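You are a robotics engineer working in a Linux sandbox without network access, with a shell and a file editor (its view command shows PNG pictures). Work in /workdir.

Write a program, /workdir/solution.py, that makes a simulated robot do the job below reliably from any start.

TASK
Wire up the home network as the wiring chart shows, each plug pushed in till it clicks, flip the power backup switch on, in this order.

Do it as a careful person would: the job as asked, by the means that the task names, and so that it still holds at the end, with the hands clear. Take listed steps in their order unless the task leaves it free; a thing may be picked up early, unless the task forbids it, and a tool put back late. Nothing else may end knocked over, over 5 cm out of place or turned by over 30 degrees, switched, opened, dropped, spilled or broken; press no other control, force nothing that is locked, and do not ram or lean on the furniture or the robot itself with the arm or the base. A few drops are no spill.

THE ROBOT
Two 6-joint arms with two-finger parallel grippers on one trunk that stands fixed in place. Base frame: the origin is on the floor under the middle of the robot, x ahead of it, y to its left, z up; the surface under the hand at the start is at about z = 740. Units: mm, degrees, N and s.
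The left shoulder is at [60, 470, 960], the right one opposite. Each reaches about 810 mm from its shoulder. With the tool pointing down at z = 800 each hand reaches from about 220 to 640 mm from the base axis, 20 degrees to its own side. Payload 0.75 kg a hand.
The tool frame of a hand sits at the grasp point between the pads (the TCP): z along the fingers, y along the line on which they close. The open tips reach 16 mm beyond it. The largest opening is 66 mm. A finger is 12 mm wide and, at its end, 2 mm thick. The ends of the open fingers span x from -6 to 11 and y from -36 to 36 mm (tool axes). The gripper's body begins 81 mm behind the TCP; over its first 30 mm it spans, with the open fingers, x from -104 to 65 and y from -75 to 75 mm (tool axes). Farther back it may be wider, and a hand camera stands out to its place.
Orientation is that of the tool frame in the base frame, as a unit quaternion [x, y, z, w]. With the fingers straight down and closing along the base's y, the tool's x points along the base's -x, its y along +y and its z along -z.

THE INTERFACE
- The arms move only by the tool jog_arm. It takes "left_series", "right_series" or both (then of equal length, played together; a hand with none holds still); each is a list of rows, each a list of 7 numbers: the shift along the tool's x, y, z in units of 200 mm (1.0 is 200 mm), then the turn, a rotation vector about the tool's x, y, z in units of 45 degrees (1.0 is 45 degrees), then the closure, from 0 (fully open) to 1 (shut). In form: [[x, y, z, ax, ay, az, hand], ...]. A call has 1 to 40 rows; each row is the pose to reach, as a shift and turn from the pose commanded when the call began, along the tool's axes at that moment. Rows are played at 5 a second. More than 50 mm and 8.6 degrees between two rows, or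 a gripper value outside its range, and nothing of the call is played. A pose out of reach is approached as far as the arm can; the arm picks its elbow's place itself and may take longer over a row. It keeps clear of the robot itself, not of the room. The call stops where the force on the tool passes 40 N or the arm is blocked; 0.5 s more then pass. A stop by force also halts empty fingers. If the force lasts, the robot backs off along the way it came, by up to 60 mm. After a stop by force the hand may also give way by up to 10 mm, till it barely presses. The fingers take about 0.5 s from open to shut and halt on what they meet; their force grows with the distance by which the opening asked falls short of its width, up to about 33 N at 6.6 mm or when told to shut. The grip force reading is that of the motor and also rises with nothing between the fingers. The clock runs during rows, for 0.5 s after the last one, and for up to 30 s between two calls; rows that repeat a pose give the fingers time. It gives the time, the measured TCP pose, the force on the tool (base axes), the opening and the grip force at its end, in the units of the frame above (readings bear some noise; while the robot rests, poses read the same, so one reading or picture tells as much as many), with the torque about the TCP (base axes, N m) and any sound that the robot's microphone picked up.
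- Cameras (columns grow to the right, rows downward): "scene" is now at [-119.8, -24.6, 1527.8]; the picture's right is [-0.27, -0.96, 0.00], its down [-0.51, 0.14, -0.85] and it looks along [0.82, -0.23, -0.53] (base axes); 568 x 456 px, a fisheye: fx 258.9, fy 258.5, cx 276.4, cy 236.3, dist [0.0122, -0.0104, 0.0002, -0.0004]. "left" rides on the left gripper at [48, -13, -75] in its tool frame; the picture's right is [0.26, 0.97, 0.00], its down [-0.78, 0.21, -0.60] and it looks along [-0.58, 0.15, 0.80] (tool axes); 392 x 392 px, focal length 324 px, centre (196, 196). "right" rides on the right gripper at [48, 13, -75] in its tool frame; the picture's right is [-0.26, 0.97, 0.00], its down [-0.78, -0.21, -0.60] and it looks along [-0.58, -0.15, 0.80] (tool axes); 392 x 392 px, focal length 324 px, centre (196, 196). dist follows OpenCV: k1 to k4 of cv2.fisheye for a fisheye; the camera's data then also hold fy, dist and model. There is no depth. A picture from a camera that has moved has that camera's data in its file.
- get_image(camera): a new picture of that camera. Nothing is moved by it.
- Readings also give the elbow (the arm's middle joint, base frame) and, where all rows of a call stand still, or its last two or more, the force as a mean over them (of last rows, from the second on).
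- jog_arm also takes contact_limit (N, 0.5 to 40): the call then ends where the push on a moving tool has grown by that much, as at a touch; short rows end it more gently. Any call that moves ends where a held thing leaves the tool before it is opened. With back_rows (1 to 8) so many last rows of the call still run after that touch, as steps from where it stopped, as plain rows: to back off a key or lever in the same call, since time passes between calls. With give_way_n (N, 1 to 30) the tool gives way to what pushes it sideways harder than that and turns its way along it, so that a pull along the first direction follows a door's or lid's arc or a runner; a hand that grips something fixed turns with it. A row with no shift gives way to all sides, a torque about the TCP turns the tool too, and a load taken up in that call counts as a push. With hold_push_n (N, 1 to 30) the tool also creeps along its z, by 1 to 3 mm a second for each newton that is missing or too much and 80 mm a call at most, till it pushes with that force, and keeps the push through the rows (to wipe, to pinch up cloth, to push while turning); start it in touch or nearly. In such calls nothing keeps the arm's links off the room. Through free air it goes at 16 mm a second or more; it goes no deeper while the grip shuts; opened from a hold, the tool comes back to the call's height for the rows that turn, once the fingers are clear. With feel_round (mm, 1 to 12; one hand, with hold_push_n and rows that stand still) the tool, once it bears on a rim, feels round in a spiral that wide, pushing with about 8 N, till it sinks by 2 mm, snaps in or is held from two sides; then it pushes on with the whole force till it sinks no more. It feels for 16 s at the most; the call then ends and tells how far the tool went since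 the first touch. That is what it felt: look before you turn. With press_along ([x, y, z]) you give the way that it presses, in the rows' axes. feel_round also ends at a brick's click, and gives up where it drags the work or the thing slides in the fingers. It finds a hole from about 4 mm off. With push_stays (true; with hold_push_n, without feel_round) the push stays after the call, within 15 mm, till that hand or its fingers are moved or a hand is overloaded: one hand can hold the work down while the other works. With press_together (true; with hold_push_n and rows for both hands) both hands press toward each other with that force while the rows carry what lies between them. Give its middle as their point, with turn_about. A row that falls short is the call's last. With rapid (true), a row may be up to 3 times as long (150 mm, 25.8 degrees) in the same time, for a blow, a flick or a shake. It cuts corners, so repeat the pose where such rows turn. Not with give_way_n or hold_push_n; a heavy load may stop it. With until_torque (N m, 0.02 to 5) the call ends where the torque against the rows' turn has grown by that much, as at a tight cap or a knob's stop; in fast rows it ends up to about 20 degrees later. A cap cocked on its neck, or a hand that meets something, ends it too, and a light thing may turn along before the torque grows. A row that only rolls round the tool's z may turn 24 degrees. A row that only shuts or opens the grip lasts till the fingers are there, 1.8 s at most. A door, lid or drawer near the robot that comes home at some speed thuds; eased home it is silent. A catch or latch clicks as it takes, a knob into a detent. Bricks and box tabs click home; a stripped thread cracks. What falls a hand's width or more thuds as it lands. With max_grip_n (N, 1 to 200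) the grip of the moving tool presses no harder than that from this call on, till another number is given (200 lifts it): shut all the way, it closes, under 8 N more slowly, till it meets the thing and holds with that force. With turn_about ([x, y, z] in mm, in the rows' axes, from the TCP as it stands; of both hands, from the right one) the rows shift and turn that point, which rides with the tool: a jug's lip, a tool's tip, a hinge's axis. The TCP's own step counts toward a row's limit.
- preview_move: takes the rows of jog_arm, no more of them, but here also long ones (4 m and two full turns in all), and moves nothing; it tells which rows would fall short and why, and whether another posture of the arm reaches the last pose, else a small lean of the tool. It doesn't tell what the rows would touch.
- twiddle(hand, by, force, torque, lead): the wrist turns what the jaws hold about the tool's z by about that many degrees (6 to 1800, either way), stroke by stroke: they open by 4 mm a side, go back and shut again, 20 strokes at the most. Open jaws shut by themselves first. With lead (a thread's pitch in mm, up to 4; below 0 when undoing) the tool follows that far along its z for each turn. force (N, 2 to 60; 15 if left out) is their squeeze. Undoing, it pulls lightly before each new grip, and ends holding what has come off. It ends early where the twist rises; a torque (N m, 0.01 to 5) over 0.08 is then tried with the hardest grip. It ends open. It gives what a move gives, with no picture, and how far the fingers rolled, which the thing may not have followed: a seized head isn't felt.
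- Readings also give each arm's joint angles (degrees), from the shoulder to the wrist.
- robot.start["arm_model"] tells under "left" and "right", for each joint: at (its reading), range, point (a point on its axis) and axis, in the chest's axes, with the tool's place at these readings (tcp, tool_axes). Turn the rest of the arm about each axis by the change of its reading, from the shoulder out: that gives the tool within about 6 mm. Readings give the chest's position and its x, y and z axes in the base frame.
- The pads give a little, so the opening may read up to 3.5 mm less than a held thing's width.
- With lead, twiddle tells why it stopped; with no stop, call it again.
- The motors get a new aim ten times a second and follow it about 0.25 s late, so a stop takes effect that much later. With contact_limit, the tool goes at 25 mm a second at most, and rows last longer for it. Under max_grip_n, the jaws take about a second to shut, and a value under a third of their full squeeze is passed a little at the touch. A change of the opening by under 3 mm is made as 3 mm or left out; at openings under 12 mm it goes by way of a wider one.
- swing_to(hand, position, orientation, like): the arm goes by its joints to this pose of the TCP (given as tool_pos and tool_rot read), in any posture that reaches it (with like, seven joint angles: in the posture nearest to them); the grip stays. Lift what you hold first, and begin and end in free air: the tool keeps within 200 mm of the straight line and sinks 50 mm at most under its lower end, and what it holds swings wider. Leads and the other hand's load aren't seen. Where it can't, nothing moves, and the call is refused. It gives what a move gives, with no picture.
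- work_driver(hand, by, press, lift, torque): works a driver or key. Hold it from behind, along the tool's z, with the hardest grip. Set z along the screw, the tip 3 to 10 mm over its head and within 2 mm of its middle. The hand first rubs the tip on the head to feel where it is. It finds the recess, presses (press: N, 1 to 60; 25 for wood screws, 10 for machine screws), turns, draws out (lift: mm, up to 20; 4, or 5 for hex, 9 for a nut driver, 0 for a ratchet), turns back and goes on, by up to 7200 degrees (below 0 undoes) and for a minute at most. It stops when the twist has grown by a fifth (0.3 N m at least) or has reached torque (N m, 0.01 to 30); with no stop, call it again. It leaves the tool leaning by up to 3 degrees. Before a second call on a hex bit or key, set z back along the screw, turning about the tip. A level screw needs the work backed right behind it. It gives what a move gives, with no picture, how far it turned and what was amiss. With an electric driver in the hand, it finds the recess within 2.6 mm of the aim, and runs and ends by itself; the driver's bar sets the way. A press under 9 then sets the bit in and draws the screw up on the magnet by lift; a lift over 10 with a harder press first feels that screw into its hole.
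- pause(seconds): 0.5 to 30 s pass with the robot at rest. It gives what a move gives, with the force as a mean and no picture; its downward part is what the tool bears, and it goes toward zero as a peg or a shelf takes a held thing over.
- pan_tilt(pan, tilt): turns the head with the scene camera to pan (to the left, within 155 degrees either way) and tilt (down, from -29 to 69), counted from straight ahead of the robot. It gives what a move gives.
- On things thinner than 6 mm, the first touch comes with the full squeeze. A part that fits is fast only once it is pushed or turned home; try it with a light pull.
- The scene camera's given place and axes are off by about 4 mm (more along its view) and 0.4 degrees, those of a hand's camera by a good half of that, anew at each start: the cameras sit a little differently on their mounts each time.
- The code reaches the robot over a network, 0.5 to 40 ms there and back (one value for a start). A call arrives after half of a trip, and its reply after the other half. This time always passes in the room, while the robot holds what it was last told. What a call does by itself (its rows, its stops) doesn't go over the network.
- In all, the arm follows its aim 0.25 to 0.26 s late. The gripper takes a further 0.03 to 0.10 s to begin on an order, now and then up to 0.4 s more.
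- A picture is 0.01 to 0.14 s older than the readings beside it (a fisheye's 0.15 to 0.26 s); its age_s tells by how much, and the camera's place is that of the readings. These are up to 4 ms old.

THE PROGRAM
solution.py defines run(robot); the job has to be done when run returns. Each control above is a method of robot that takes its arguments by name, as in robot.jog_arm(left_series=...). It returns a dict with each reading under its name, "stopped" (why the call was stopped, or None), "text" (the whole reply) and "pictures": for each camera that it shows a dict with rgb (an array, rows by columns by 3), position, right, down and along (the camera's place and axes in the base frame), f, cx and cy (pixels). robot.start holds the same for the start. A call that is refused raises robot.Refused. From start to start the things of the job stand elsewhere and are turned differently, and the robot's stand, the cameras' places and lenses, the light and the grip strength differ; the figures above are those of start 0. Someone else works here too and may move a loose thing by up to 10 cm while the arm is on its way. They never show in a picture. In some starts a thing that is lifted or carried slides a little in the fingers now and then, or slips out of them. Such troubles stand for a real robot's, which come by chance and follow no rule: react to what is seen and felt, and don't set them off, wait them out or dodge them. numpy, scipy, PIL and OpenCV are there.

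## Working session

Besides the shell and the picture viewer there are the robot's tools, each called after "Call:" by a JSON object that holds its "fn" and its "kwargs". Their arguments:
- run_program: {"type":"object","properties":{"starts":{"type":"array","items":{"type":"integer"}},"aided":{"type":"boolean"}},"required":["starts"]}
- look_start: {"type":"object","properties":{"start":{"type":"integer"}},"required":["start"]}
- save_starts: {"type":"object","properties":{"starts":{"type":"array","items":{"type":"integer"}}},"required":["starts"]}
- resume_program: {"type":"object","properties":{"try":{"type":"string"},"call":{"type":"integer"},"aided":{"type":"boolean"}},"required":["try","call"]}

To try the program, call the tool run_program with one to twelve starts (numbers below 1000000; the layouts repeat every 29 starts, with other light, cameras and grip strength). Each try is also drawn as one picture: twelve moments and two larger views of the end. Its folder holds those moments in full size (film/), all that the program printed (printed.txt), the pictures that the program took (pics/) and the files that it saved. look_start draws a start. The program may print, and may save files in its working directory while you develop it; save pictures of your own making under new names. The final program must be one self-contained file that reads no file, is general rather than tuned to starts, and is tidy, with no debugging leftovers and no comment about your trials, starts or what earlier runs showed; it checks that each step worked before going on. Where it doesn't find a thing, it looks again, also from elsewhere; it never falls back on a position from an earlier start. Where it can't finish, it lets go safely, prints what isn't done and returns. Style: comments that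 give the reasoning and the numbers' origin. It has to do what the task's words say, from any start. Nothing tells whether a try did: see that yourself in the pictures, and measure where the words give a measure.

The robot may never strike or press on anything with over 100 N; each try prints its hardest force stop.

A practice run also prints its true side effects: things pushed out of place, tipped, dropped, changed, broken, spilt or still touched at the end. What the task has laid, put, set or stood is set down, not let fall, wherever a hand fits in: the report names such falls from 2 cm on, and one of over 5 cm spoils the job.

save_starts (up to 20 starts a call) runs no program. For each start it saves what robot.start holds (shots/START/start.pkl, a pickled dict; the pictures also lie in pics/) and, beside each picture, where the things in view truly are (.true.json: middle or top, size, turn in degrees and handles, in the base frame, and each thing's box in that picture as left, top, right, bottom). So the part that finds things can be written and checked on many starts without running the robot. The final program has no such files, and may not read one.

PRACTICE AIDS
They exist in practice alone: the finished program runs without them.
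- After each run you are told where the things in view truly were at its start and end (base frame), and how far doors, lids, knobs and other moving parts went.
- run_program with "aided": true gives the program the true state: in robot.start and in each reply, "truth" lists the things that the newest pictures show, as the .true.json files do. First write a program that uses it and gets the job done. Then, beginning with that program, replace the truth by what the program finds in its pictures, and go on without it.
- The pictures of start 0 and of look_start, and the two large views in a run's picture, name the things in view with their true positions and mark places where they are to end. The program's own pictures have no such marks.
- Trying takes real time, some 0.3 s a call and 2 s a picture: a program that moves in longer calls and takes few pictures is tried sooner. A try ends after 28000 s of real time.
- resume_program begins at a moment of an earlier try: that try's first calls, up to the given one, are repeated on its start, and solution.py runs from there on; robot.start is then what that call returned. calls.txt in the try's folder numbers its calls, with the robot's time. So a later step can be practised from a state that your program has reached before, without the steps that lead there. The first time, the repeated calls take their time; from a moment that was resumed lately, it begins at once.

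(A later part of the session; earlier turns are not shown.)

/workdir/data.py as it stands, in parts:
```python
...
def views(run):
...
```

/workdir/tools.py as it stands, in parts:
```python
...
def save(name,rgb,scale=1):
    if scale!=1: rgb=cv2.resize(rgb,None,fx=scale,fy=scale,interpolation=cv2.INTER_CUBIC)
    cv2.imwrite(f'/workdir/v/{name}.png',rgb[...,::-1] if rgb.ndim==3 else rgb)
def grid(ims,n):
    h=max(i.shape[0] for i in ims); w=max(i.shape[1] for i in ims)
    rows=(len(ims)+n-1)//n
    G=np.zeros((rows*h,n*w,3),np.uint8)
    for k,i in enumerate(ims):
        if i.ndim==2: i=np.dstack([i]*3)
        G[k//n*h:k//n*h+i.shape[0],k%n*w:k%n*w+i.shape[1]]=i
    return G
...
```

View /workdir/v/a.png

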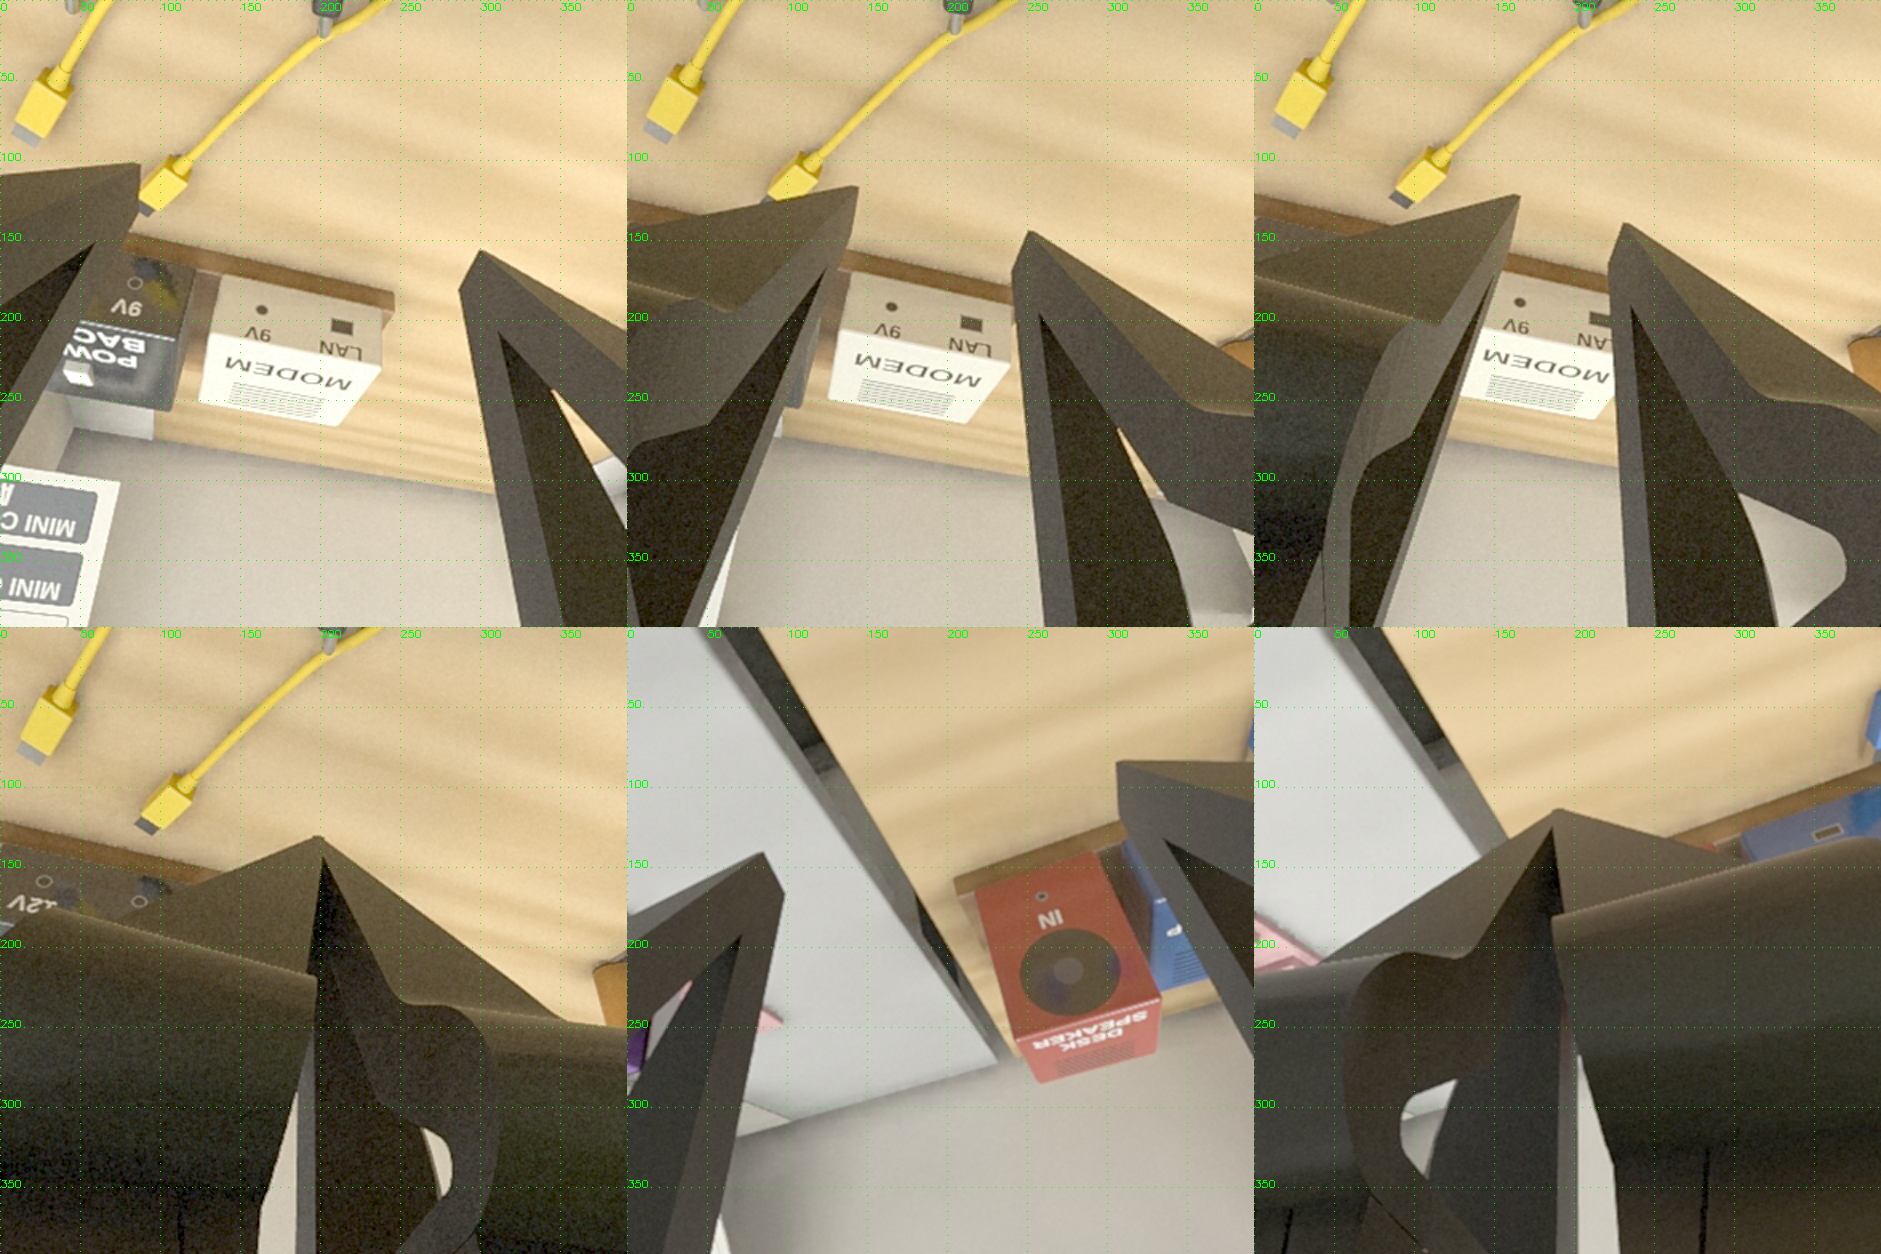

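```bash
cd /workdir; ls; wc -l *.py; cat base.py; cat kin.py; cat tools.py
```

```text
ba.py
ba2.pkl
ba2.py
ba3.py
base.py
boot.pkl
boot.py
data.py
exp.py
kfit.py
kfit2.py
kin.py
l1.txt
l2.txt
loc.py
loc1.py
model.pkl
mos.py
pics
poses.pkl
runs
sfm.py
sfm0.pkl
sfm1.pkl
shots
solution.py
start0
t1.py
tools.py
v
vec.py
   31 ba.py
   59 ba2.py
   70 ba3.py
   26 base.py
   23 boot.py
   13 data.py
   20 exp.py
   49 kfit.py
   23 kfit2.py
   18 kin.py
  106 loc.py
   14 loc1.py
   23 mos.py
   61 sfm.py
   46 solution.py
    9 t1.py
   26 tools.py
   84 vec.py
  701 total
import numpy as np, pickle, time, os
from scipy.spatial.transform import Rotation as Rot
np.set_printoptions(precision=2,suppress=True,linewidth=160)
DOWN=np.diag([-1.,1,-1])
def tool(yaw=0,pitch=0):
    return Rot.from_euler('z',yaw,degrees=True).as_matrix()@Rot.from_euler('y',-pitch,degrees=True).as_matrix()@DOWN
class B:
    def __init__(s,robot):
        s.robot=robot; s.r=robot.start; s.g={'left':0,'right':0}; s.log=[('start',{},robot.start)]
    def call(s,name,**k):
        t=time.time(); r=getattr(s.robot,name)(**k); r['wall']=time.time()-t
        s.log.append((name,k,r))
        if 'left_tool_pos' in r: s.r=r
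        return r
    def pose(s,h): return np.array(s.r[h+'_tool_pos']),Rot.from_quat(s.r[h+'_tool_rot']).as_matrix()
    def rel(s,h,d,rv=(0,0,0),step=25,hold=2,**k):
        p0,R0=s.pose(h); d=R0.T@np.array(d,float); rv=R0.T@np.array(rv,float)
        n=int(max(np.linalg.norm(d)/step,np.linalg.norm(rv)/6))+1
        rows=[list(d*j/n/200)+list(rv*j/n/45)+[s.g[h]] for j in range(1,n+1)]
        rows+=[rows[-1]]*hold
        return s.call('jog_arm',**{h+'_series':rows},**k)
    def move(s,h,p,R,**k):
        p0,R0=s.pose(h)
        return s.rel(h,np.array(p)-p0,Rot.from_matrix(R@R0.T).as_rotvec(degrees=True),**k)
    def pic(s,c): return s.call('get_image',camera=c)
    def dump(s): pickle.dump(s.log,open('log.pkl','wb'))
import numpy as np
from scipy.spatial.transform import Rotation as Rot
J=[0,1,3,4,5,6]
def rotm(a,t):
    K=np.array([[0,-a[2],a[1]],[a[2],0,-a[0]],[-a[1],a[0],0]]); return np.eye(3)+np.sin(t)*K+(1-np.cos(t))*K@K
class Kin:
    def __init__(s,m,chest=(0,0,960)):
        s.q0=np.radians(np.array(m['at'])[J]); s.pt=np.array(m['point'])[J]+chest
        s.ax=np.array(m['axis'])[J]; s.ax/=np.linalg.norm(s.ax,axis=1)[:,None]
        s.tcp=np.array(m['tcp'])+chest; s.R=Rot.from_matrix(np.array(m['tool_axes']).T).as_matrix(); s.rng=np.radians(np.array(m['range'])[J])
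    def fk(s,q,full=False):
        R=np.eye(3);t=np.zeros(3);A=[];P=[]
        for j in range(6):
            A.append(R@s.ax[j]);P.append(R@s.pt[j]+t)
            Rj=rotm(s.ax[j],q[j]-s.q0[j]); t=t+R@(s.pt[j]-Rj@s.pt[j]); R=R@Rj
        p=R@s.tcp+t
        if full: return p,R@s.R,np.array(A),np.array(P)
        return p,R@s.R
import pickle, json, numpy as np, cv2, glob, os
def load(s): return pickle.load(open(f'/workdir/shots/{s}/start.pkl','rb'))
def save(name,rgb,scale=1):
    if scale!=1: rgb=cv2.resize(rgb,None,fx=scale,fy=scale,interpolation=cv2.INTER_CUBIC)
    cv2.imwrite(f'/workdir/v/{name}.png',rgb[...,::-1] if rgb.ndim==3 else rgb)
def grid(ims,n):
    h=max(i.shape[0] for i in ims); w=max(i.shape[1] for i in ims)
    rows=(len(ims)+n-1)//n
    G=np.zeros((rows*h,n*w,3),np.uint8)
    for k,i in enumerate(ims):
        if i.ndim==2: i=np.dstack([i]*3)
        G[k//n*h:k//n*h+i.shape[0],k%n*w:k%n*w+i.shape[1]]=i
    return G
def rd(p): return cv2.imread(p)[...,::-1].copy()
def project(c,P):
    P=np.asarray(P,float)-np.array(c['position'])
    x=P@np.array(c['right']);y=P@np.array(c['down']);z=P@np.array(c['along'])
    if c.get('model')=='fisheye':
        r=np.hypot(x,y)+1e-9;t=np.arctan2(r,z);k=c['dist']
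        td=t*(1+k[0]*t**2+k[1]*t**4+k[2]*t**6+k[3]*t**8)
        return np.stack([c['f']*td*x/r+c['cx'],c['fy']*td*y/r+c['cy']],-1)
    return np.stack([c['f']*x/z+c['cx'],c['f']*y/z+c['cy']],-1)
def ortho(c,z,x0,x1,y0,y1,s=1):
    X,Y=np.meshgrid(np.arange(x1,x0,-1/s),np.arange(y1,y0,-1/s),indexing='ij')
    uv=project(c,np.dstack([X,Y,0*X+z])).astype(np.float32)
    return cv2.remap(c['rgb'],uv[...,0],uv[...,1],cv2.INTER_CUBIC)
```

```bash
cd /workdir; cat loc.py; cat vec.py; cat data.py; cat exp.py
```

```text
import numpy as np, cv2, pickle
from scipy.spatial.transform import Rotation as Rot
BOARD=14.
# name: y centre, width, depth, height, grey, ink grey, sockets
DEV={'MODEM':(276,96,80,42,.8,.1,{'LAN':('net',23),'9V':('dc',-23)}),
'POWER BACKUP':(159,106,90,50,.15,.8,{'9V':('dc',24),'12V':('dc',-24)}),
'ROUTER':(0,180,90,42,.85,.1,{'12V':('dc',66),'WAN':('net',22),'LAN 1':('net',-22),'LAN 2':('net',-66)}),
'MINI COMPUTER':(-176,140,100,52,.35,.85,{'LAN':('net',44),'USB':('usb',0),'AUDIO':('jack',-44)}),
'DESKTOP DISK':(-300,76,100,48,.28,.85,{'USB':('usb',0)}),
'DESK SPEAKER':(-392,76,70,100,.28,.85,{'IN':('jack',0)})}
S=4
def faces(DEV,tex,BOARD=BOARD):
    """origin, u, v (3D spans), texture; in drawing groups"""
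    F=[]
    flat=lambda g:np.full((2,2),g,np.float32)
    F.append([(np.array([-400,700,0.]),np.array([0,-1200,0.]),np.array([400,0,0.]),flat(.55),None)][:0]+[(np.array([0,700,0.]),np.array([0,-1200,0.]),np.array([-400,0,0.]),flat(.5),None)])
    def box(y,w,d,z0,h,front,top,side,name):
        a=np.array([0,y+w/2,z0+h]);U=np.array([0,-w,0.]);X=np.array([d,0,0.]);Z=np.array([0,0,-h*1.])
        return [(a,U,Z,front,(name,'front')),(a+X,U,-X,top,(name,'top')),(a+X,-X,Z,side,None),(a+U,X,Z,side,None)]
    F.append(box(-53,770,110,0,BOARD,flat(.25),flat(.3),flat(.25),'board'))
    for n,(y,w,d,h,g,ink,_) in DEV.items():
        F.append(box(y,w,d,BOARD,h,tex.get((n,'front'),flat(g*.75)),tex.get((n,'top'),flat(g*1.1)),flat(g*.6),n))
    return F
def render(F,P,R,f=324.2,size=(392,392),ss=2):
    W,H=size; K=np.array([[f*ss,0,(W*ss-1)/2],[0,f*ss,(H*ss-1)/2],[0,0,1]])
    im=np.full((H*ss,W*ss),.5,np.float32); ids=np.zeros((H*ss,W*ss),np.uint8); L=[None]
    order=F[:2]+sorted(F[2:],key=lambda b:-abs((b[0][0]+b[0][1]/2-P)[1]))
    for b in order:
        for o,u,v,t,key in b:
            n=np.cross(v,u)
            if n@(P-o)<=0: continue
            Q=(np.array([o,o+u,o+u+v,o+v])-P)@R; poly=[]
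            for a,c in zip(Q,np.roll(Q,-1,0)):
                if a[2]>10: poly.append(a)
                if (a[2]>10)!=(c[2]>10): poly.append(a+(c-a)*(10-a[2])/(c[2]-a[2]))
            if len(poly)<3: continue
            q=np.array(poly)@K.T;q=q[:,:2]/q[:,2:]
            x0,y0=np.clip(q.min(0).astype(int),0,[W*ss,H*ss]);x1,y1=np.clip(q.max(0).astype(int)+2,0,[W*ss,H*ss])
            if x1<=x0 or y1<=y0: continue
            th,tw=t.shape
            M=np.array([[1,0,-x0],[0,1,-y0],[0,0,1]])@K@R.T@np.c_[u/tw,v/th,o-P+u/tw/2+v/th/2]
            m=cv2.warpPerspective(np.ones((th,tw),np.uint8),M,(x1-x0,y1-y0),flags=cv2.INTER_NEAREST)>0
            if Q[:,2].min()<=10:
                mm=np.zeros(m.shape,np.uint8);cv2.fillConvexPoly(mm,np.round(q-[x0,y0]).astype(np.int32),1);m&=cv2.dilate(mm,None)>0
            L.append((o,n/np.linalg.norm(n),key))
            np.copyto(im[y0:y1,x0:x1],cv2.warpPerspective(t,M,(x1-x0,y1-y0),borderMode=cv2.BORDER_REPLICATE),where=m); ids[y0:y1,x0:x1][m]=len(L)-1
    return cv2.resize(im,size,interpolation=cv2.INTER_AREA),ids[::ss,::ss],L
def grey(rgb): return cv2.cvtColor(rgb,cv2.COLOR_RGB2GRAY).astype(np.float32)/255
def skew(v):
    z=0*v[:,0];return np.stack([np.stack([z,-v[:,2],v[:,1]],-1),np.stack([v[:,2],z,-v[:,0]],-1),np.stack([-v[:,1],v[:,0],z],-1)],1)
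def match(F,g,free,P,R,rad,half,f=324.2):
    H,W=g.shape;c=np.array([(W-1)/2,(H-1)/2])
    im,ids,L=render(F,P,R,f,(W,H)); im=cv2.GaussianBlur(im,(0,0),1.);g=cv2.GaussianBlur(g,(0,0),.7)
    gx,gy=cv2.Sobel(im,-1,1,0)/8,cv2.Sobel(im,-1,0,1)/8;k=(2*half+1,)*2
    xx,xy,yy=[cv2.blur(a,k) for a in(gx*gx,gx*gy,gy*gy)]
    ok=cv2.erode((free&(ids>0)).astype(np.uint8),np.ones(k,np.uint8),borderValue=0)>0
    ok&=(xx+yy>1e-4)
    gp=cv2.copyMakeBorder(g,rad,rad,rad,rad,cv2.BORDER_REPLICATE)
    out=[]
    for y in range(half,H-half,half):
        for x in range(half,W-half,half):
            if not ok[y,x]: continue
            s=cv2.matchTemplate(gp[y-half:y+half+2*rad+1,x-half:x+half+2*rad+1],im[y-half:y+half+1,x-half:x+half+1],cv2.TM_CCOEFF_NORMED)
            o,n,key=L[ids[y,x]];d=R@np.r_[(np.array([x,y])-c)/f,1];X=P+d*((o-P)@n)/(d@n)
            T=np.array([[xx[y,x],xy[y,x]],[xy[y,x],yy[y,x]]]);T/=np.trace(T)
            out.append((X,np.array([x,y]),s,T,key))
    return out
def peaks(M,rad,shift,r,thr=.75):
    X=[];U=[];Wt=[];Ks=[]
    yy,xx=np.mgrid[-rad:rad+1,-rad:rad+1];d2=(xx-shift[0])**2+(yy-shift[1])**2
    for x,uv,s,T,key in M:
        j,i=np.unravel_index(np.argmax(np.where(d2<=r*r,s-.05*d2/r/r,-1)),s.shape)
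        if s[j,i]<thr or not(0<i<2*rad and 0<j<2*rad): continue
        n=s[j-1:j+2,i-1:i+2].astype(float);gr=np.array([n[1,2]-n[1,0],n[2,1]-n[0,1]])/2
        hxy=(n[2,2]+n[0,0]-n[0,2]-n[2,0])/4;Hs=-np.array([[n[1,2]+n[1,0]-2*n[1,1],hxy],[hxy,n[2,1]+n[0,1]-2*n[1,1]]])
        d=np.linalg.solve(Hs+2e-3*np.eye(2),gr)
        if np.abs(d).max()>1.5: continue
        w,v=np.linalg.eigh(T);w=np.clip(w-.08,0,None)
        X.append(x);U.append(uv+[i-rad,j-rad]+d);Wt.append((v*np.sqrt(w)).T*min(1,np.sqrt(.05/(1.001-s[j,i]))));Ks.append(key)
    return np.array(X).reshape(-1,3),np.array(U).reshape(-1,2),np.array(Wt).reshape(-1,2,2),Ks
def solve(X,U,Wt,P,R,P0,R0,sp,sr,sig,f=324.2,c=195.5):
    pw=np.r_[[1/sp]*3,[1/np.radians(sr)]*3]
    for it in range(10):
        D=X-P;Q=D@R;e=np.einsum('nij,nj->ni',Wt,f*Q[:,:2]/Q[:,2:]+c-U)
        s=sig*max(1,8*.6**it);w=1/np.sqrt(1+(e**2).sum(1)/s**2)/sig/2
        Jq=np.zeros((len(e),2,3));Jq[:,0,0]=Jq[:,1,1]=f/Q[:,2];Jq[:,:,2]=-f*Q[:,:2]/Q[:,2:]**2
        JX=Wt@Jq@R.T;Jm=(np.concatenate([-JX,JX@skew(D)],2)*w[:,None,None]).reshape(-1,6)
        pe=np.r_[P-P0,Rot.from_matrix(R@R0.T).as_rotvec()]
        d=-np.linalg.solve(Jm.T@Jm+np.diag(pw**2),Jm.T@(e*w[:,None]).ravel()+pw**2*pe)
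        P=P+d[:3];R=Rot.from_rotvec(d[3:]).as_matrix()@R
    return P,R,Jm.T@Jm,np.linalg.norm(e,axis=1)
def locate(F,rgb,free,P0,R0,sp=6,sr=4,rad=45,f=324.2):
    g=grey(rgb);P,R=P0,R0
    M=match(F,g,free,P,R,rad,14)
    if len(M)<3: return None
    vote=sum(cv2.dilate(np.clip(s-.4,0,None)**2,np.ones((7,7)))*(.05+np.linalg.eigvalsh(T)[0]) for _,_,s,T,_ in M)
    vote=cv2.GaussianBlur(vote.astype(np.float32),(0,0),3)
    j,i=np.unravel_index(np.argmax(vote),vote.shape)
    X,U,Wt,Ks=peaks(M,rad,(i-rad,j-rad),12,.6)
    if len(X)<3: return None
    P,R,I,e=solve(X,U,Wt,P,R,P0,R0,sp,sr,1.5)
    for rad,half,sig in((8,10,.6),(4,8,.3),(3,8,.25)):
        X,U,Wt,Ks=peaks(match(F,g,free,P,R,rad,half),rad,(0,0),rad)
        if len(X)<3: return None
        P,R,I,e=solve(X,U,Wt,P,R,P0,R0,sp,sr,sig)
    return dict(P=P,R=R,I=I,e=e,X=X,U=U,W=Wt,keys=Ks)
import numpy as np, cv2
# advance, left, right, strokes; cap height 100; ~ marks a Bezier control point
GLYPHS={
'A':(105,3,102,'13,-3 52,108|53,108 92,-3|26,33 79,33'),
'B':(105,10,99,'20,0 20,100|20,92 56,92 ~82,92 82,72 ~82,52 56,52 20,52|58,52 ~88,52 88,30 ~88,8 58,8 20,8'),
'C':(105,6,101,'89,72 ~82,93 56,93 ~17,93 17,50 ~17,7 56,7 ~81,7 91,30'),
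'D':(105,10,99,'20,0 20,100|20,92 48,92 ~88,92 88,50 ~88,8 50,8 20,8'),
'E':(97,10,90,'20,0 20,100|20,92 90,92|20,51 78,51|20,8 90,8'),
'I':(40,10,31,'20,0 20,100'),
'K':(105,10,104,'20,0 20,100|26,42 90,104|50,58 94,-4'),
'L':(89,10,84,'20,0 20,100|20,8 90,8'),
'M':(121,10,111,'19,0 19,100|27,100 60,0 94,100|102,100 102,0'),
'N':(105,10,95,'19,0 19,100|24,100 82,0|86,0 86,100'),
'O':(113,6,107,'56,93 ~17,93 17,50 ~17,7 56,7 ~96,7 96,50 ~96,93 56,93'),
'P':(97,10,92,'20,0 20,100|20,92 53,92 ~81,92 81,68 ~81,43 54,43 20,43'),
'R':(105,10,102,'20,0 20,100|20,92 58,92 ~85,92 85,69 ~85,46 58,46 20,46|62,46 92,-3'),
'S':(97,4,91,'78,77 ~74,93 49,93 ~19,93 19,73 ~19,58 49,52 ~81,46 81,28 ~81,7 48,7 ~20,7 15,24'),
'T':(89,2,87,'44,0 44,100|0,92 90,92'),
'U':(105,9,96,'19,100 19,40 ~19,7 52,7 ~86,7 86,40 86,100'),
'V':(97,1,96,'11,103 48,-3 86,103'),
'W':(137,0,137,'10,103 38,-3 68,103 99,-3 127,103'),
'1':(81,9,77,'44,0 44,100|42,95 14,77|5,7 80,7'),
'2':(81,5,75,'16,76 ~19,93 41,93 ~64,93 64,72 ~64,60 42,43 ~20,27 14,7 80,7'),
'9':(81,5,75,'65,62 ~60,41 38,41 ~15,41 15,67 ~15,93 39,93 ~65,93 65,51 ~65,7 39,7 ~22,7 18,19'),
' ':(40,0,0,'')}
def lettering(text):
    cols=[]
    for ch in text:
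        adv,l,r,strokes=GLYPHS[ch]
        im=np.zeros((130,adv),np.uint8)
        for st in filter(None,strokes.split('|')):
            pts=[];ctl=None
            for tok in st.split():
                p=np.array(tok.lstrip('~').split(','),float)
                if tok[0]=='~': ctl=p
                elif ctl is None: pts.append(p)
                else:
                    a=pts[-1];pts+=[(1-t)**2*a+2*t*(1-t)*ctl+t*t*p for t in np.linspace(0,1,9)[1:]];ctl=None
            pts=np.array(pts)*[1,-1.3]+[-.5,129.5]
            cv2.polylines(im,[np.round(pts*8).astype(np.int32)],False,1,20,shift=3)
        im[:,:l]=0;im[:,r:]=0;cols.append(im)
    im=np.hstack(cols);x=np.flatnonzero(im.any(0))
    return im[:,x[0]:x[-1]+1].astype(np.float32)
S=4
def paint(t,alpha,u,v,w,h,g):
    """alpha covers w x h mm round (u,v), mm from the top left corner"""
    a=cv2.resize(alpha,(max(2,round(w*S*2)),max(2,round(h*S*2))),interpolation=cv2.INTER_AREA)
    a=cv2.GaussianBlur(cv2.copyMakeBorder(a,4,4,4,4,0),(0,0),.8)
    sx,sy=w*S/(a.shape[1]-8),h*S/(a.shape[0]-8)
    M=np.array([[sx,0,u*S-.5-sx*(a.shape[1]-1)/2],[0,sy,v*S-.5-sy*(a.shape[0]-1)/2]])
    t+=(g-t)*cv2.warpAffine(a,M,t.shape[::-1])
DISC=(np.hypot(*np.mgrid[-99.5:100,-99.5:100])<100).astype(np.float32);RECT=np.ones((8,8),np.float32)
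HOLE={'net':(12.7,9.0,RECT),'usb':(13,5.5,RECT),'dc':(6.5,6.5,DISC),'jack':(4.5,4.5,DISC)}
from loc import DEV
for n,d in zip(DEV,(90,100,110,116,120,80)): DEV[n]=DEV[n][:2]+(d,)+DEV[n][3:]
TOP={'MODEM':[('MODEM',26.7,14.)],'POWER BACKUP':[('POWER',33.3,13.3),('BACKUP',13.5,13.3)],'ROUTER':[('ROUTER',33,22.9)],
'MINI COMPUTER':[('MINI',37.5,14.),('COMPUTER',16.5,14.)],'DESKTOP DISK':[('DESKTOP',36,9.9),('DISK',21,9.9)],'DESK SPEAKER':[('DESK',29,9.3),('SPEAKER',16,9.3)]}
def elements():
    E=[]
    for n,(y,w,d,h,g,ink,so) in DEV.items():
        for t,x,c in TOP[n]: E.append([n,'top',t,0.,x,c,lettering(t).shape[1]*c/100*(.92 if n in('POWER BACKUP',) else .95 if n in('DESKTOP DISK','MINI COMPUTER') else 1)])
        for t,(k,sy) in so.items():
            c=7.55 if t=='AUDIO' else 8.8;E.append([n,'front',t,sy,35.5,c,lettering(t).shape[1]*c/100]);E.append([n,'front',k,sy,20.,HOLE[k][1],HOLE[k][0]])
    E.append(['DESK SPEAKER','front','cone',0,70,50.,50.])
    return E
def textures(E,DEV):
    tex={}
    for n,(y,w,d,h,g,ink,so) in DEV.items():
        tex[n,'front']=np.full((round(h*S),w*S),g*.75,np.float32);tex[n,'top']=np.full((round(d*S),w*S),g*1.05,np.float32)
    for n,face,t,y,z,c,w in E:
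        T=tex[n,face];u=T.shape[1]/S/2-y;v=T.shape[0]/S-z;ink=DEV[n][5]
        if t in HOLE:
            a=HOLE[t][2];paint(T,a,u,v,w+1.5,c+1.5,.45);paint(T,a,u,v,w,c,.12)
        elif t=='cone': paint(T,DISC,u,v,w,c,.08);paint(T,DISC,u,v,.3*w,.3*c,.2)
        else:
            a=lettering(t);paint(T,a,u,v,w,c,ink*(.75 if face=='front' else 1))
    return tex
if __name__=='__main__':
    from tools import save
    tex=textures(elements(),DEV)
    im=np.zeros((240*4,770*4),np.float32)
    for n,(y,w,d,h,g,*_) in DEV.items():
        u=int((330-y-w/2)*4);im[520-d*4:520,u:u+w*4]=tex[n,'top'];im[524:524+h*4,u:u+w*4]=tex[n,'front']
    save('a',(im.clip(0,1)*255).astype(np.uint8),.6)
from tools import *
from kin import *
YOFF={0:0,1:0,2:-100,3:-50,4:0,5:0,6:0,7:0,8:0,9:0,10:0,11:100,12:50,13:0,14:-100,15:0,16:0,17:-50,18:0,19:100}
def views(run):
    L=pickle.load(open(f'/workdir/runs/{run}/log.pkl','rb'));V=[];last=prev=L[0][2]
    for n,k,r in L:
        if 'left_tool_pos' in r: prev,last=last,r
        if n=='get_image' and k['camera']!='scene':
            h=k['camera'];c=r['pictures'][h]
            V.append(dict(run=run,h=h,rgb=c['rgb'],P=np.array(c['position']),R=Rot.from_matrix(np.array([c['right'],c['down'],c['along']]).T).as_matrix(),
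              q=np.radians(np.array(last[h+'_joint angles'])[J]),qp=np.radians(np.array(prev[h+'_joint angles'])[J]),tp=np.array(last[h+'_tool_pos']),tR=Rot.from_quat(last[h+'_tool_rot']).as_matrix(),w=last[h+'_grip_width'],
              F=np.r_[last[h+'_force'],last[h+'_torque']],truth=r.get('truth'),K=Kin(L[0][2]['arm_model'][h])))
    return V
def run(robot):
    b=B(robot); rng=np.random.default_rng(int(robot.start['left_tool_pos'][0]*10)); t0=time.time()
    b.move('left',[300,420,1050],tool()); b.move('right',[300,-420,1050],tool())
    b.call('pan_tilt',pan=0,tilt=50); b.pic('scene')
    for h,sg in(('left',1),('right',-1)):
        sh=np.array([60,470*sg,960]); P=[]
        while len(P)<44:
            p=np.array([rng.uniform(370,520),sg*rng.uniform(-60,400),rng.choice([790,800,830,880,930])]);pit=rng.uniform(0,38);R=tool(rng.uniform(-30,30),pit)
            if p[2]<870 and p[0]>490: continue
            if pit<15 and p[2]<880 and p[0]>430: continue
            if np.linalg.norm(p-200*R[:,2]-sh)<595: P.append((p,R))
        P.sort(key=lambda a:-sg*a[0][1]); P=P[::2]+P[1::2][::-1]
        for p,R in P:
            b.move(h,p,R,hold=3); b.pic(h)
        b.move(h,[380,sg*330,900],tool(0,20));b.pic(h)
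        for g in(.2,.4,.5,.6,.7,.8,1):
            b.g[h]=g;b.rel(h,[0,0,0],hold=4);b.pic(h)
        b.g[h]=0
        b.move(h,[300,420*sg,1050],tool())
    b.dump(); print(t0,time.time())
```

View /workdir/start0/pics/000_scene.png

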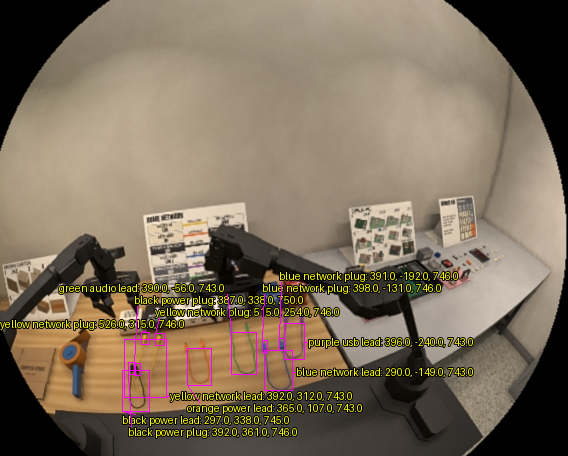

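```bash
cd /workdir; ls runs runs/005_start0 runs/005_start0/pics v; cat kfit2.py; cat shots/0/pics/*scene.true.json | head -c 5000
```

```text
runs:
002_start1
003_start0
004_start0
005_start0
006_start1
006_start14
006_start4
006_start7

runs/005_start0:
calls.txt
film
film.png
log.pkl
pics
printed.txt
solution.py

runs/005_start0/pics:
000_left.json
000_left.png
000_right.json
000_right.png
000_scene.json
000_scene.png
009_left.json
009_left.png
011_left.json
011_left.png
014_left.json
014_left.png
016_left.json
016_left.png
018_left.json
018_left.png
021_left.json
021_left.png
022_scene.json
022_scene.png
030_scene.json
030_scene.png
035_left.json
035_left.png
037_left.json
037_left.png
040_left.json
040_left.png
042_left.json
042_left.png
044_left.json
044_left.png
047_left.json
047_left.png
048_scene.json
048_scene.png
056_scene.json
056_scene.png
061_right.json
061_right.png
063_right.json
063_right.png
065_right.json
065_right.png
068_right.json
068_right.png
070_right.json
070_right.png
073_right.json
073_right.png
074_scene.json
074_scene.png
082_scene.json
082_scene.png
087_right.json
087_right.png
089_right.json
089_right.png
092_right.json
092_right.png
094_right.json
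094_right.png
096_right.json
096_right.png
099_right.json
099_right.png
100_scene.json
100_scene.png
108_scene.json
108_scene.png
113_right.json
113_right.png
115_right.json
115_right.png
117_right.json
117_right.png
119_right.json
119_right.png
122_right.json
122_right.png
124_right.json
124_right.png
125_scene.json
125_scene.png
132_scene.json
132_scene.png

v:
a.png
b.png
from kfit import *
from scipy.optimize import least_squares
def model(v,x,ext=None):
    q=v['q']+np.radians(x[:6])
    if ext is not None: q=q+np.radians(ext*v['f'][1])
    p0,R0=v['K'].fk(v['q']);p,R=v['K'].fk(q);Rb=Rot.from_rotvec(np.radians(x[15:18])).as_matrix();sh=v['K'].pt[0]
    c=R0.T@(v['P']-p0)+x[6:9];Rc=Rot.from_rotvec(np.radians(x[9:12])).as_matrix()@R0.T@v['R']
    return Rb@(p+R@c-sh)+sh+x[12:15],Rb@R@Rc
for v in V:
    C=np.linalg.inv(v['I']+np.diag([1e-3]*3+[10]*3))*1.5+np.diag([.3**2]*3+[np.radians(.07)**2]*3);v['W']=np.linalg.cholesky(np.linalg.inv(C)).T
sig=np.array([3]*6+[2.5]*3+[.3]*3+[2]*3+[1]*3+[1]*6)
for sag in(0,1):
  for g in groups:
    U=[v for v in V if (v['run'],v['h'])==g]
    def res(x,raw=False):
        o=[]
        for v in U:
            P,R=model(v,x,x[18:]*sag);e=np.r_[v['Pe']*.996+[0,-1,3.5]+v['P']-v['P0']-P,Rot.from_matrix(v['Re']@R.T).as_rotvec()]
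            o.append(e*[1,1,1,57.3,57.3,57.3] if raw else v['W']@e)
        return np.array(o) if raw else np.r_[np.ravel(o),x/sig]
    s=least_squares(res,np.zeros(24),loss='soft_l1',max_nfev=12)
    print(g,s.x.reshape(-1,6).round(1).tolist()[:3],(s.x[18:]*sag).round(2),round(s.cost/len(U),2),1.48*np.median(np.abs(res(s.x,True)),0))
print(np.mean([np.abs(v['f'][1]) for v in V],0))
{"time_s": 0.0, "things": [{"name": "yellow network lead", "centre": [392.0, 312.0, 743.0], "corners": [[300.0, 313.0, 742.0], [492.0, 259.0, 746.0], [503.0, 319.0, 746.0], [308.0, 348.0, 742.0]], "top_z": 747.0, "box": [124, 339, 166, 397]}, {"name": "yellow network plug", "centre": [526.0, 315.0, 746.0], "size": [14.0, 13.0, 51.0], "yaw": -99.0, "tilt": 90, "foot_top_z": [740.0, 753.0], "box": [141, 332, 149, 344]}, {"name": "yellow network plug", "centre": [515.0, 254.0, 746.0], "size": [14.0, 13.0, 51.0], "yaw": -102.0, "tilt": 90, "foot_top_z": [740.0, 753.0], "box": [155, 333, 164, 345]}, {"name": "orange power lead", "centre": [365.0, 107.0, 743.0], "corners": [[311.0, 123.0, 742.0], [314.0, 84.0, 742.0], [440.0, 83.0, 746.0], [434.0, 144.0, 746.0]], "top_z": 746.0, "box": [187, 348, 211, 385]}, {"name": "orange power plug", "centre": [456.0, 146.0, 746.0], "size": [12.0, 12.0, 48.0], "yaw": -84.0, "tilt": 90, "foot_top_z": [740.0, 752.0]}, {"name": "orange power plug", "centre": [462.0, 85.0, 746.0], "size": [12.0, 12.0, 48.0], "yaw": -84.0, "tilt": 90, "foot_top_z": [740.0, 752.0]}, {"name": "black power lead", "centre": [297.0, 338.0, 745.0], "corners": [[238.0, 348.0, 742.0], [243.0, 312.0, 744.0], [366.0, 331.0, 749.0], [370.0, 361.0, 746.0]], "top_z": 750.0, "box": [122, 370, 149, 411]}, {"name": "black power plug", "centre": [392.0, 361.0, 746.0], "size": [12.0, 12.0, 48.0], "yaw":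 -91.0, "tilt": 90, "foot_top_z": [740.0, 752.0], "box": [128, 362, 135, 374]}, {"name": "black power plug", "centre": [387.0, 338.0, 750.0], "size": [12.0, 12.0, 48.0], "yaw": -71.0, "tilt": 90, "foot_top_z": [744.0, 756.0], "box": [134, 363, 140, 375]}, {"name": "blue network lead", "centre": [290.0, -149.0, 743.0], "corners": [[226.0, -167.0, 742.0], [368.0, -190.0, 746.0], [375.0, -128.0, 746.0], [232.0, -125.0, 742.0]], "top_z": 747.0, "box": [264, 350, 292, 390]}, {"name": "blue network plug", "centre": [398.0, -131.0, 746.0], "size": [14.0, 13.0, 51.0], "yaw": -97.0, "tilt": 90, "foot_top_z": [740.0, 753.0], "box": [262, 340, 267, 352]}, {"name": "blue network plug", "centre": [391.0, -192.0, 746.0], "size": [14.0, 13.0, 51.0], "yaw": -97.0, "tilt": 90, "foot_top_z": [740.0, 753.0], "box": [279, 338, 284, 350]}, {"name": "purple usb lead", "centre": [396.0, -240.0, 743.0], "corners": [[329.0, -238.0, 742.0], [463.0, -296.0, 745.0], [485.0, -238.0, 745.0], [343.0, -199.0, 742.0]], "top_z": 745.0, "box": [284, 323, 304, 359]}, {"name": "purple usb plug", "centre": [505.0, -246.0, 745.0], "size": [16.0, 10.0, 47.0], "yaw": -111.0, "tilt": 90, "foot_top_z": [740.0, 750.0]}, {"name": "green audio lead", "centre": [390.0, -56.0, 743.0], "corners": [[315.0, -75.0, 742.0], [482.0, -89.0, 745.0], [483.0, -27.0, 745.0], [321.0, -31.0, 742.0]], "top_z": 745.0, "box": [231, 332, 256, 374]}, {"name": "green audio plug", "centre": [507.0, -28.0, 745.0], "size": [10.0, 10.0, 52.0], "yaw": -91.0, "tilt": 90, "foot_top_z": [740.0, 750.0]}]}
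```

```bash
cd /workdir; cat runs/005_start0/solution.py | tail -32; cat > t2.py <<'E'
from data import *
V=views('005_start0')
ims=[]
for i,v in enumerate(V):
    im=v['rgb'][::-1,::-1].copy()
    pit=np.degrees(np.arctan2(v['tR'][0,2],-v['tR'][2,2]))
    cv2.putText(im,f"{i} {v['h'][0]} w{v['w']:.1f} p{pit:.0f} {v['tp'].round()}",(2,14),0,.45,(255,255,0),1)
    ims.append(im)
print(len(ims))
save('a',grid(ims[:12],4));save('b',grid(ims[12:24],4))
E
python t2.py
```

```text
        s.log.append((name,k,r))
        if 'left_tool_pos' in r: s.r=r
        return r
    def pose(s,h): return np.array(s.r[h+'_tool_pos']),Rot.from_quat(s.r[h+'_tool_rot']).as_matrix()
    def rel(s,h,d,rv=(0,0,0),step=25,hold=2,**k):
        p0,R0=s.pose(h); d=R0.T@np.array(d,float); rv=R0.T@np.array(rv,float)
        n=int(max(np.linalg.norm(d)/step,np.linalg.norm(rv)/6))+1
        rows=[list(d*j/n/200)+list(rv*j/n/45)+[s.g[h]] for j in range(1,n+1)]
        rows+=[rows[-1]]*hold
        return s.call('jog_arm',**{h+'_series':rows},**k)
    def move(s,h,p,R,**k):
        p0,R0=s.pose(h)
        return s.rel(h,np.array(p)-p0,Rot.from_matrix(R@R0.T).as_rotvec(degrees=True),**k)
    def pic(s,c): return s.call('get_image',camera=c)
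    def dump(s): pickle.dump(s.log,open('log.pkl','wb'))
def run(robot):
    b=B(robot)
    b.move('left',[300,420,1050],tool()); b.move('right',[300,-420,1050],tool())
    b.call('pan_tilt',pan=0,tilt=48)
    for h,c,yaw,p,sy in(('left',(456,146),6,35,266),('left',(515,254),-12,15,381),('right',(398,-131),-7,35,-46),('right',(505,-246),-21,20,-214),('right',(506,-90),0,45,-134)):
        R=tool(yaw,p); u=np.array([np.cos(np.radians(yaw)),np.sin(np.radians(yaw)),0])
        g=np.array([c[0],c[1],746.])-R[:,2]*10-u*2
        b.g[h]=0.5
        b.move(h,g+[-30,0,120],R); b.move(h,g+[0,0,30],R); b.move(h,g+[0,0,25],R); b.pic(h)
        r=b.rel(h,[0,0,-40],step=3,contact_limit=5); print(r['stopped'],b.pose(h)[0]-g); b.pic(h)
        b.g[h]=1; r=b.rel(h,[0,0,1],hold=4); print(r[h+'_grip_width'],r[h+'_grip_force']); b.pic(h)
        b.rel(h,[-30,0,45]); b.pic(h)
        b.move(h,[490,sy,790],tool(0,p),step=15); b.pic(h)
        r=b.rel(h,[40,0,0],step=3,contact_limit=5); print(r['stopped'],b.pose(h)[0]); b.pic(h); b.pic('scene')
        b.rel(h,[-70,0,0]); b.rel(h,[0,0,-50],step=3,contact_limit=5); b.g[h]=.5; b.rel(h,[0,0,0]); b.rel(h,[0,0,100])
        b.move(h,[300,420*(1 if h=='left' else -1),1000],tool()); b.pic('scene')
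    b.dump()
30
```

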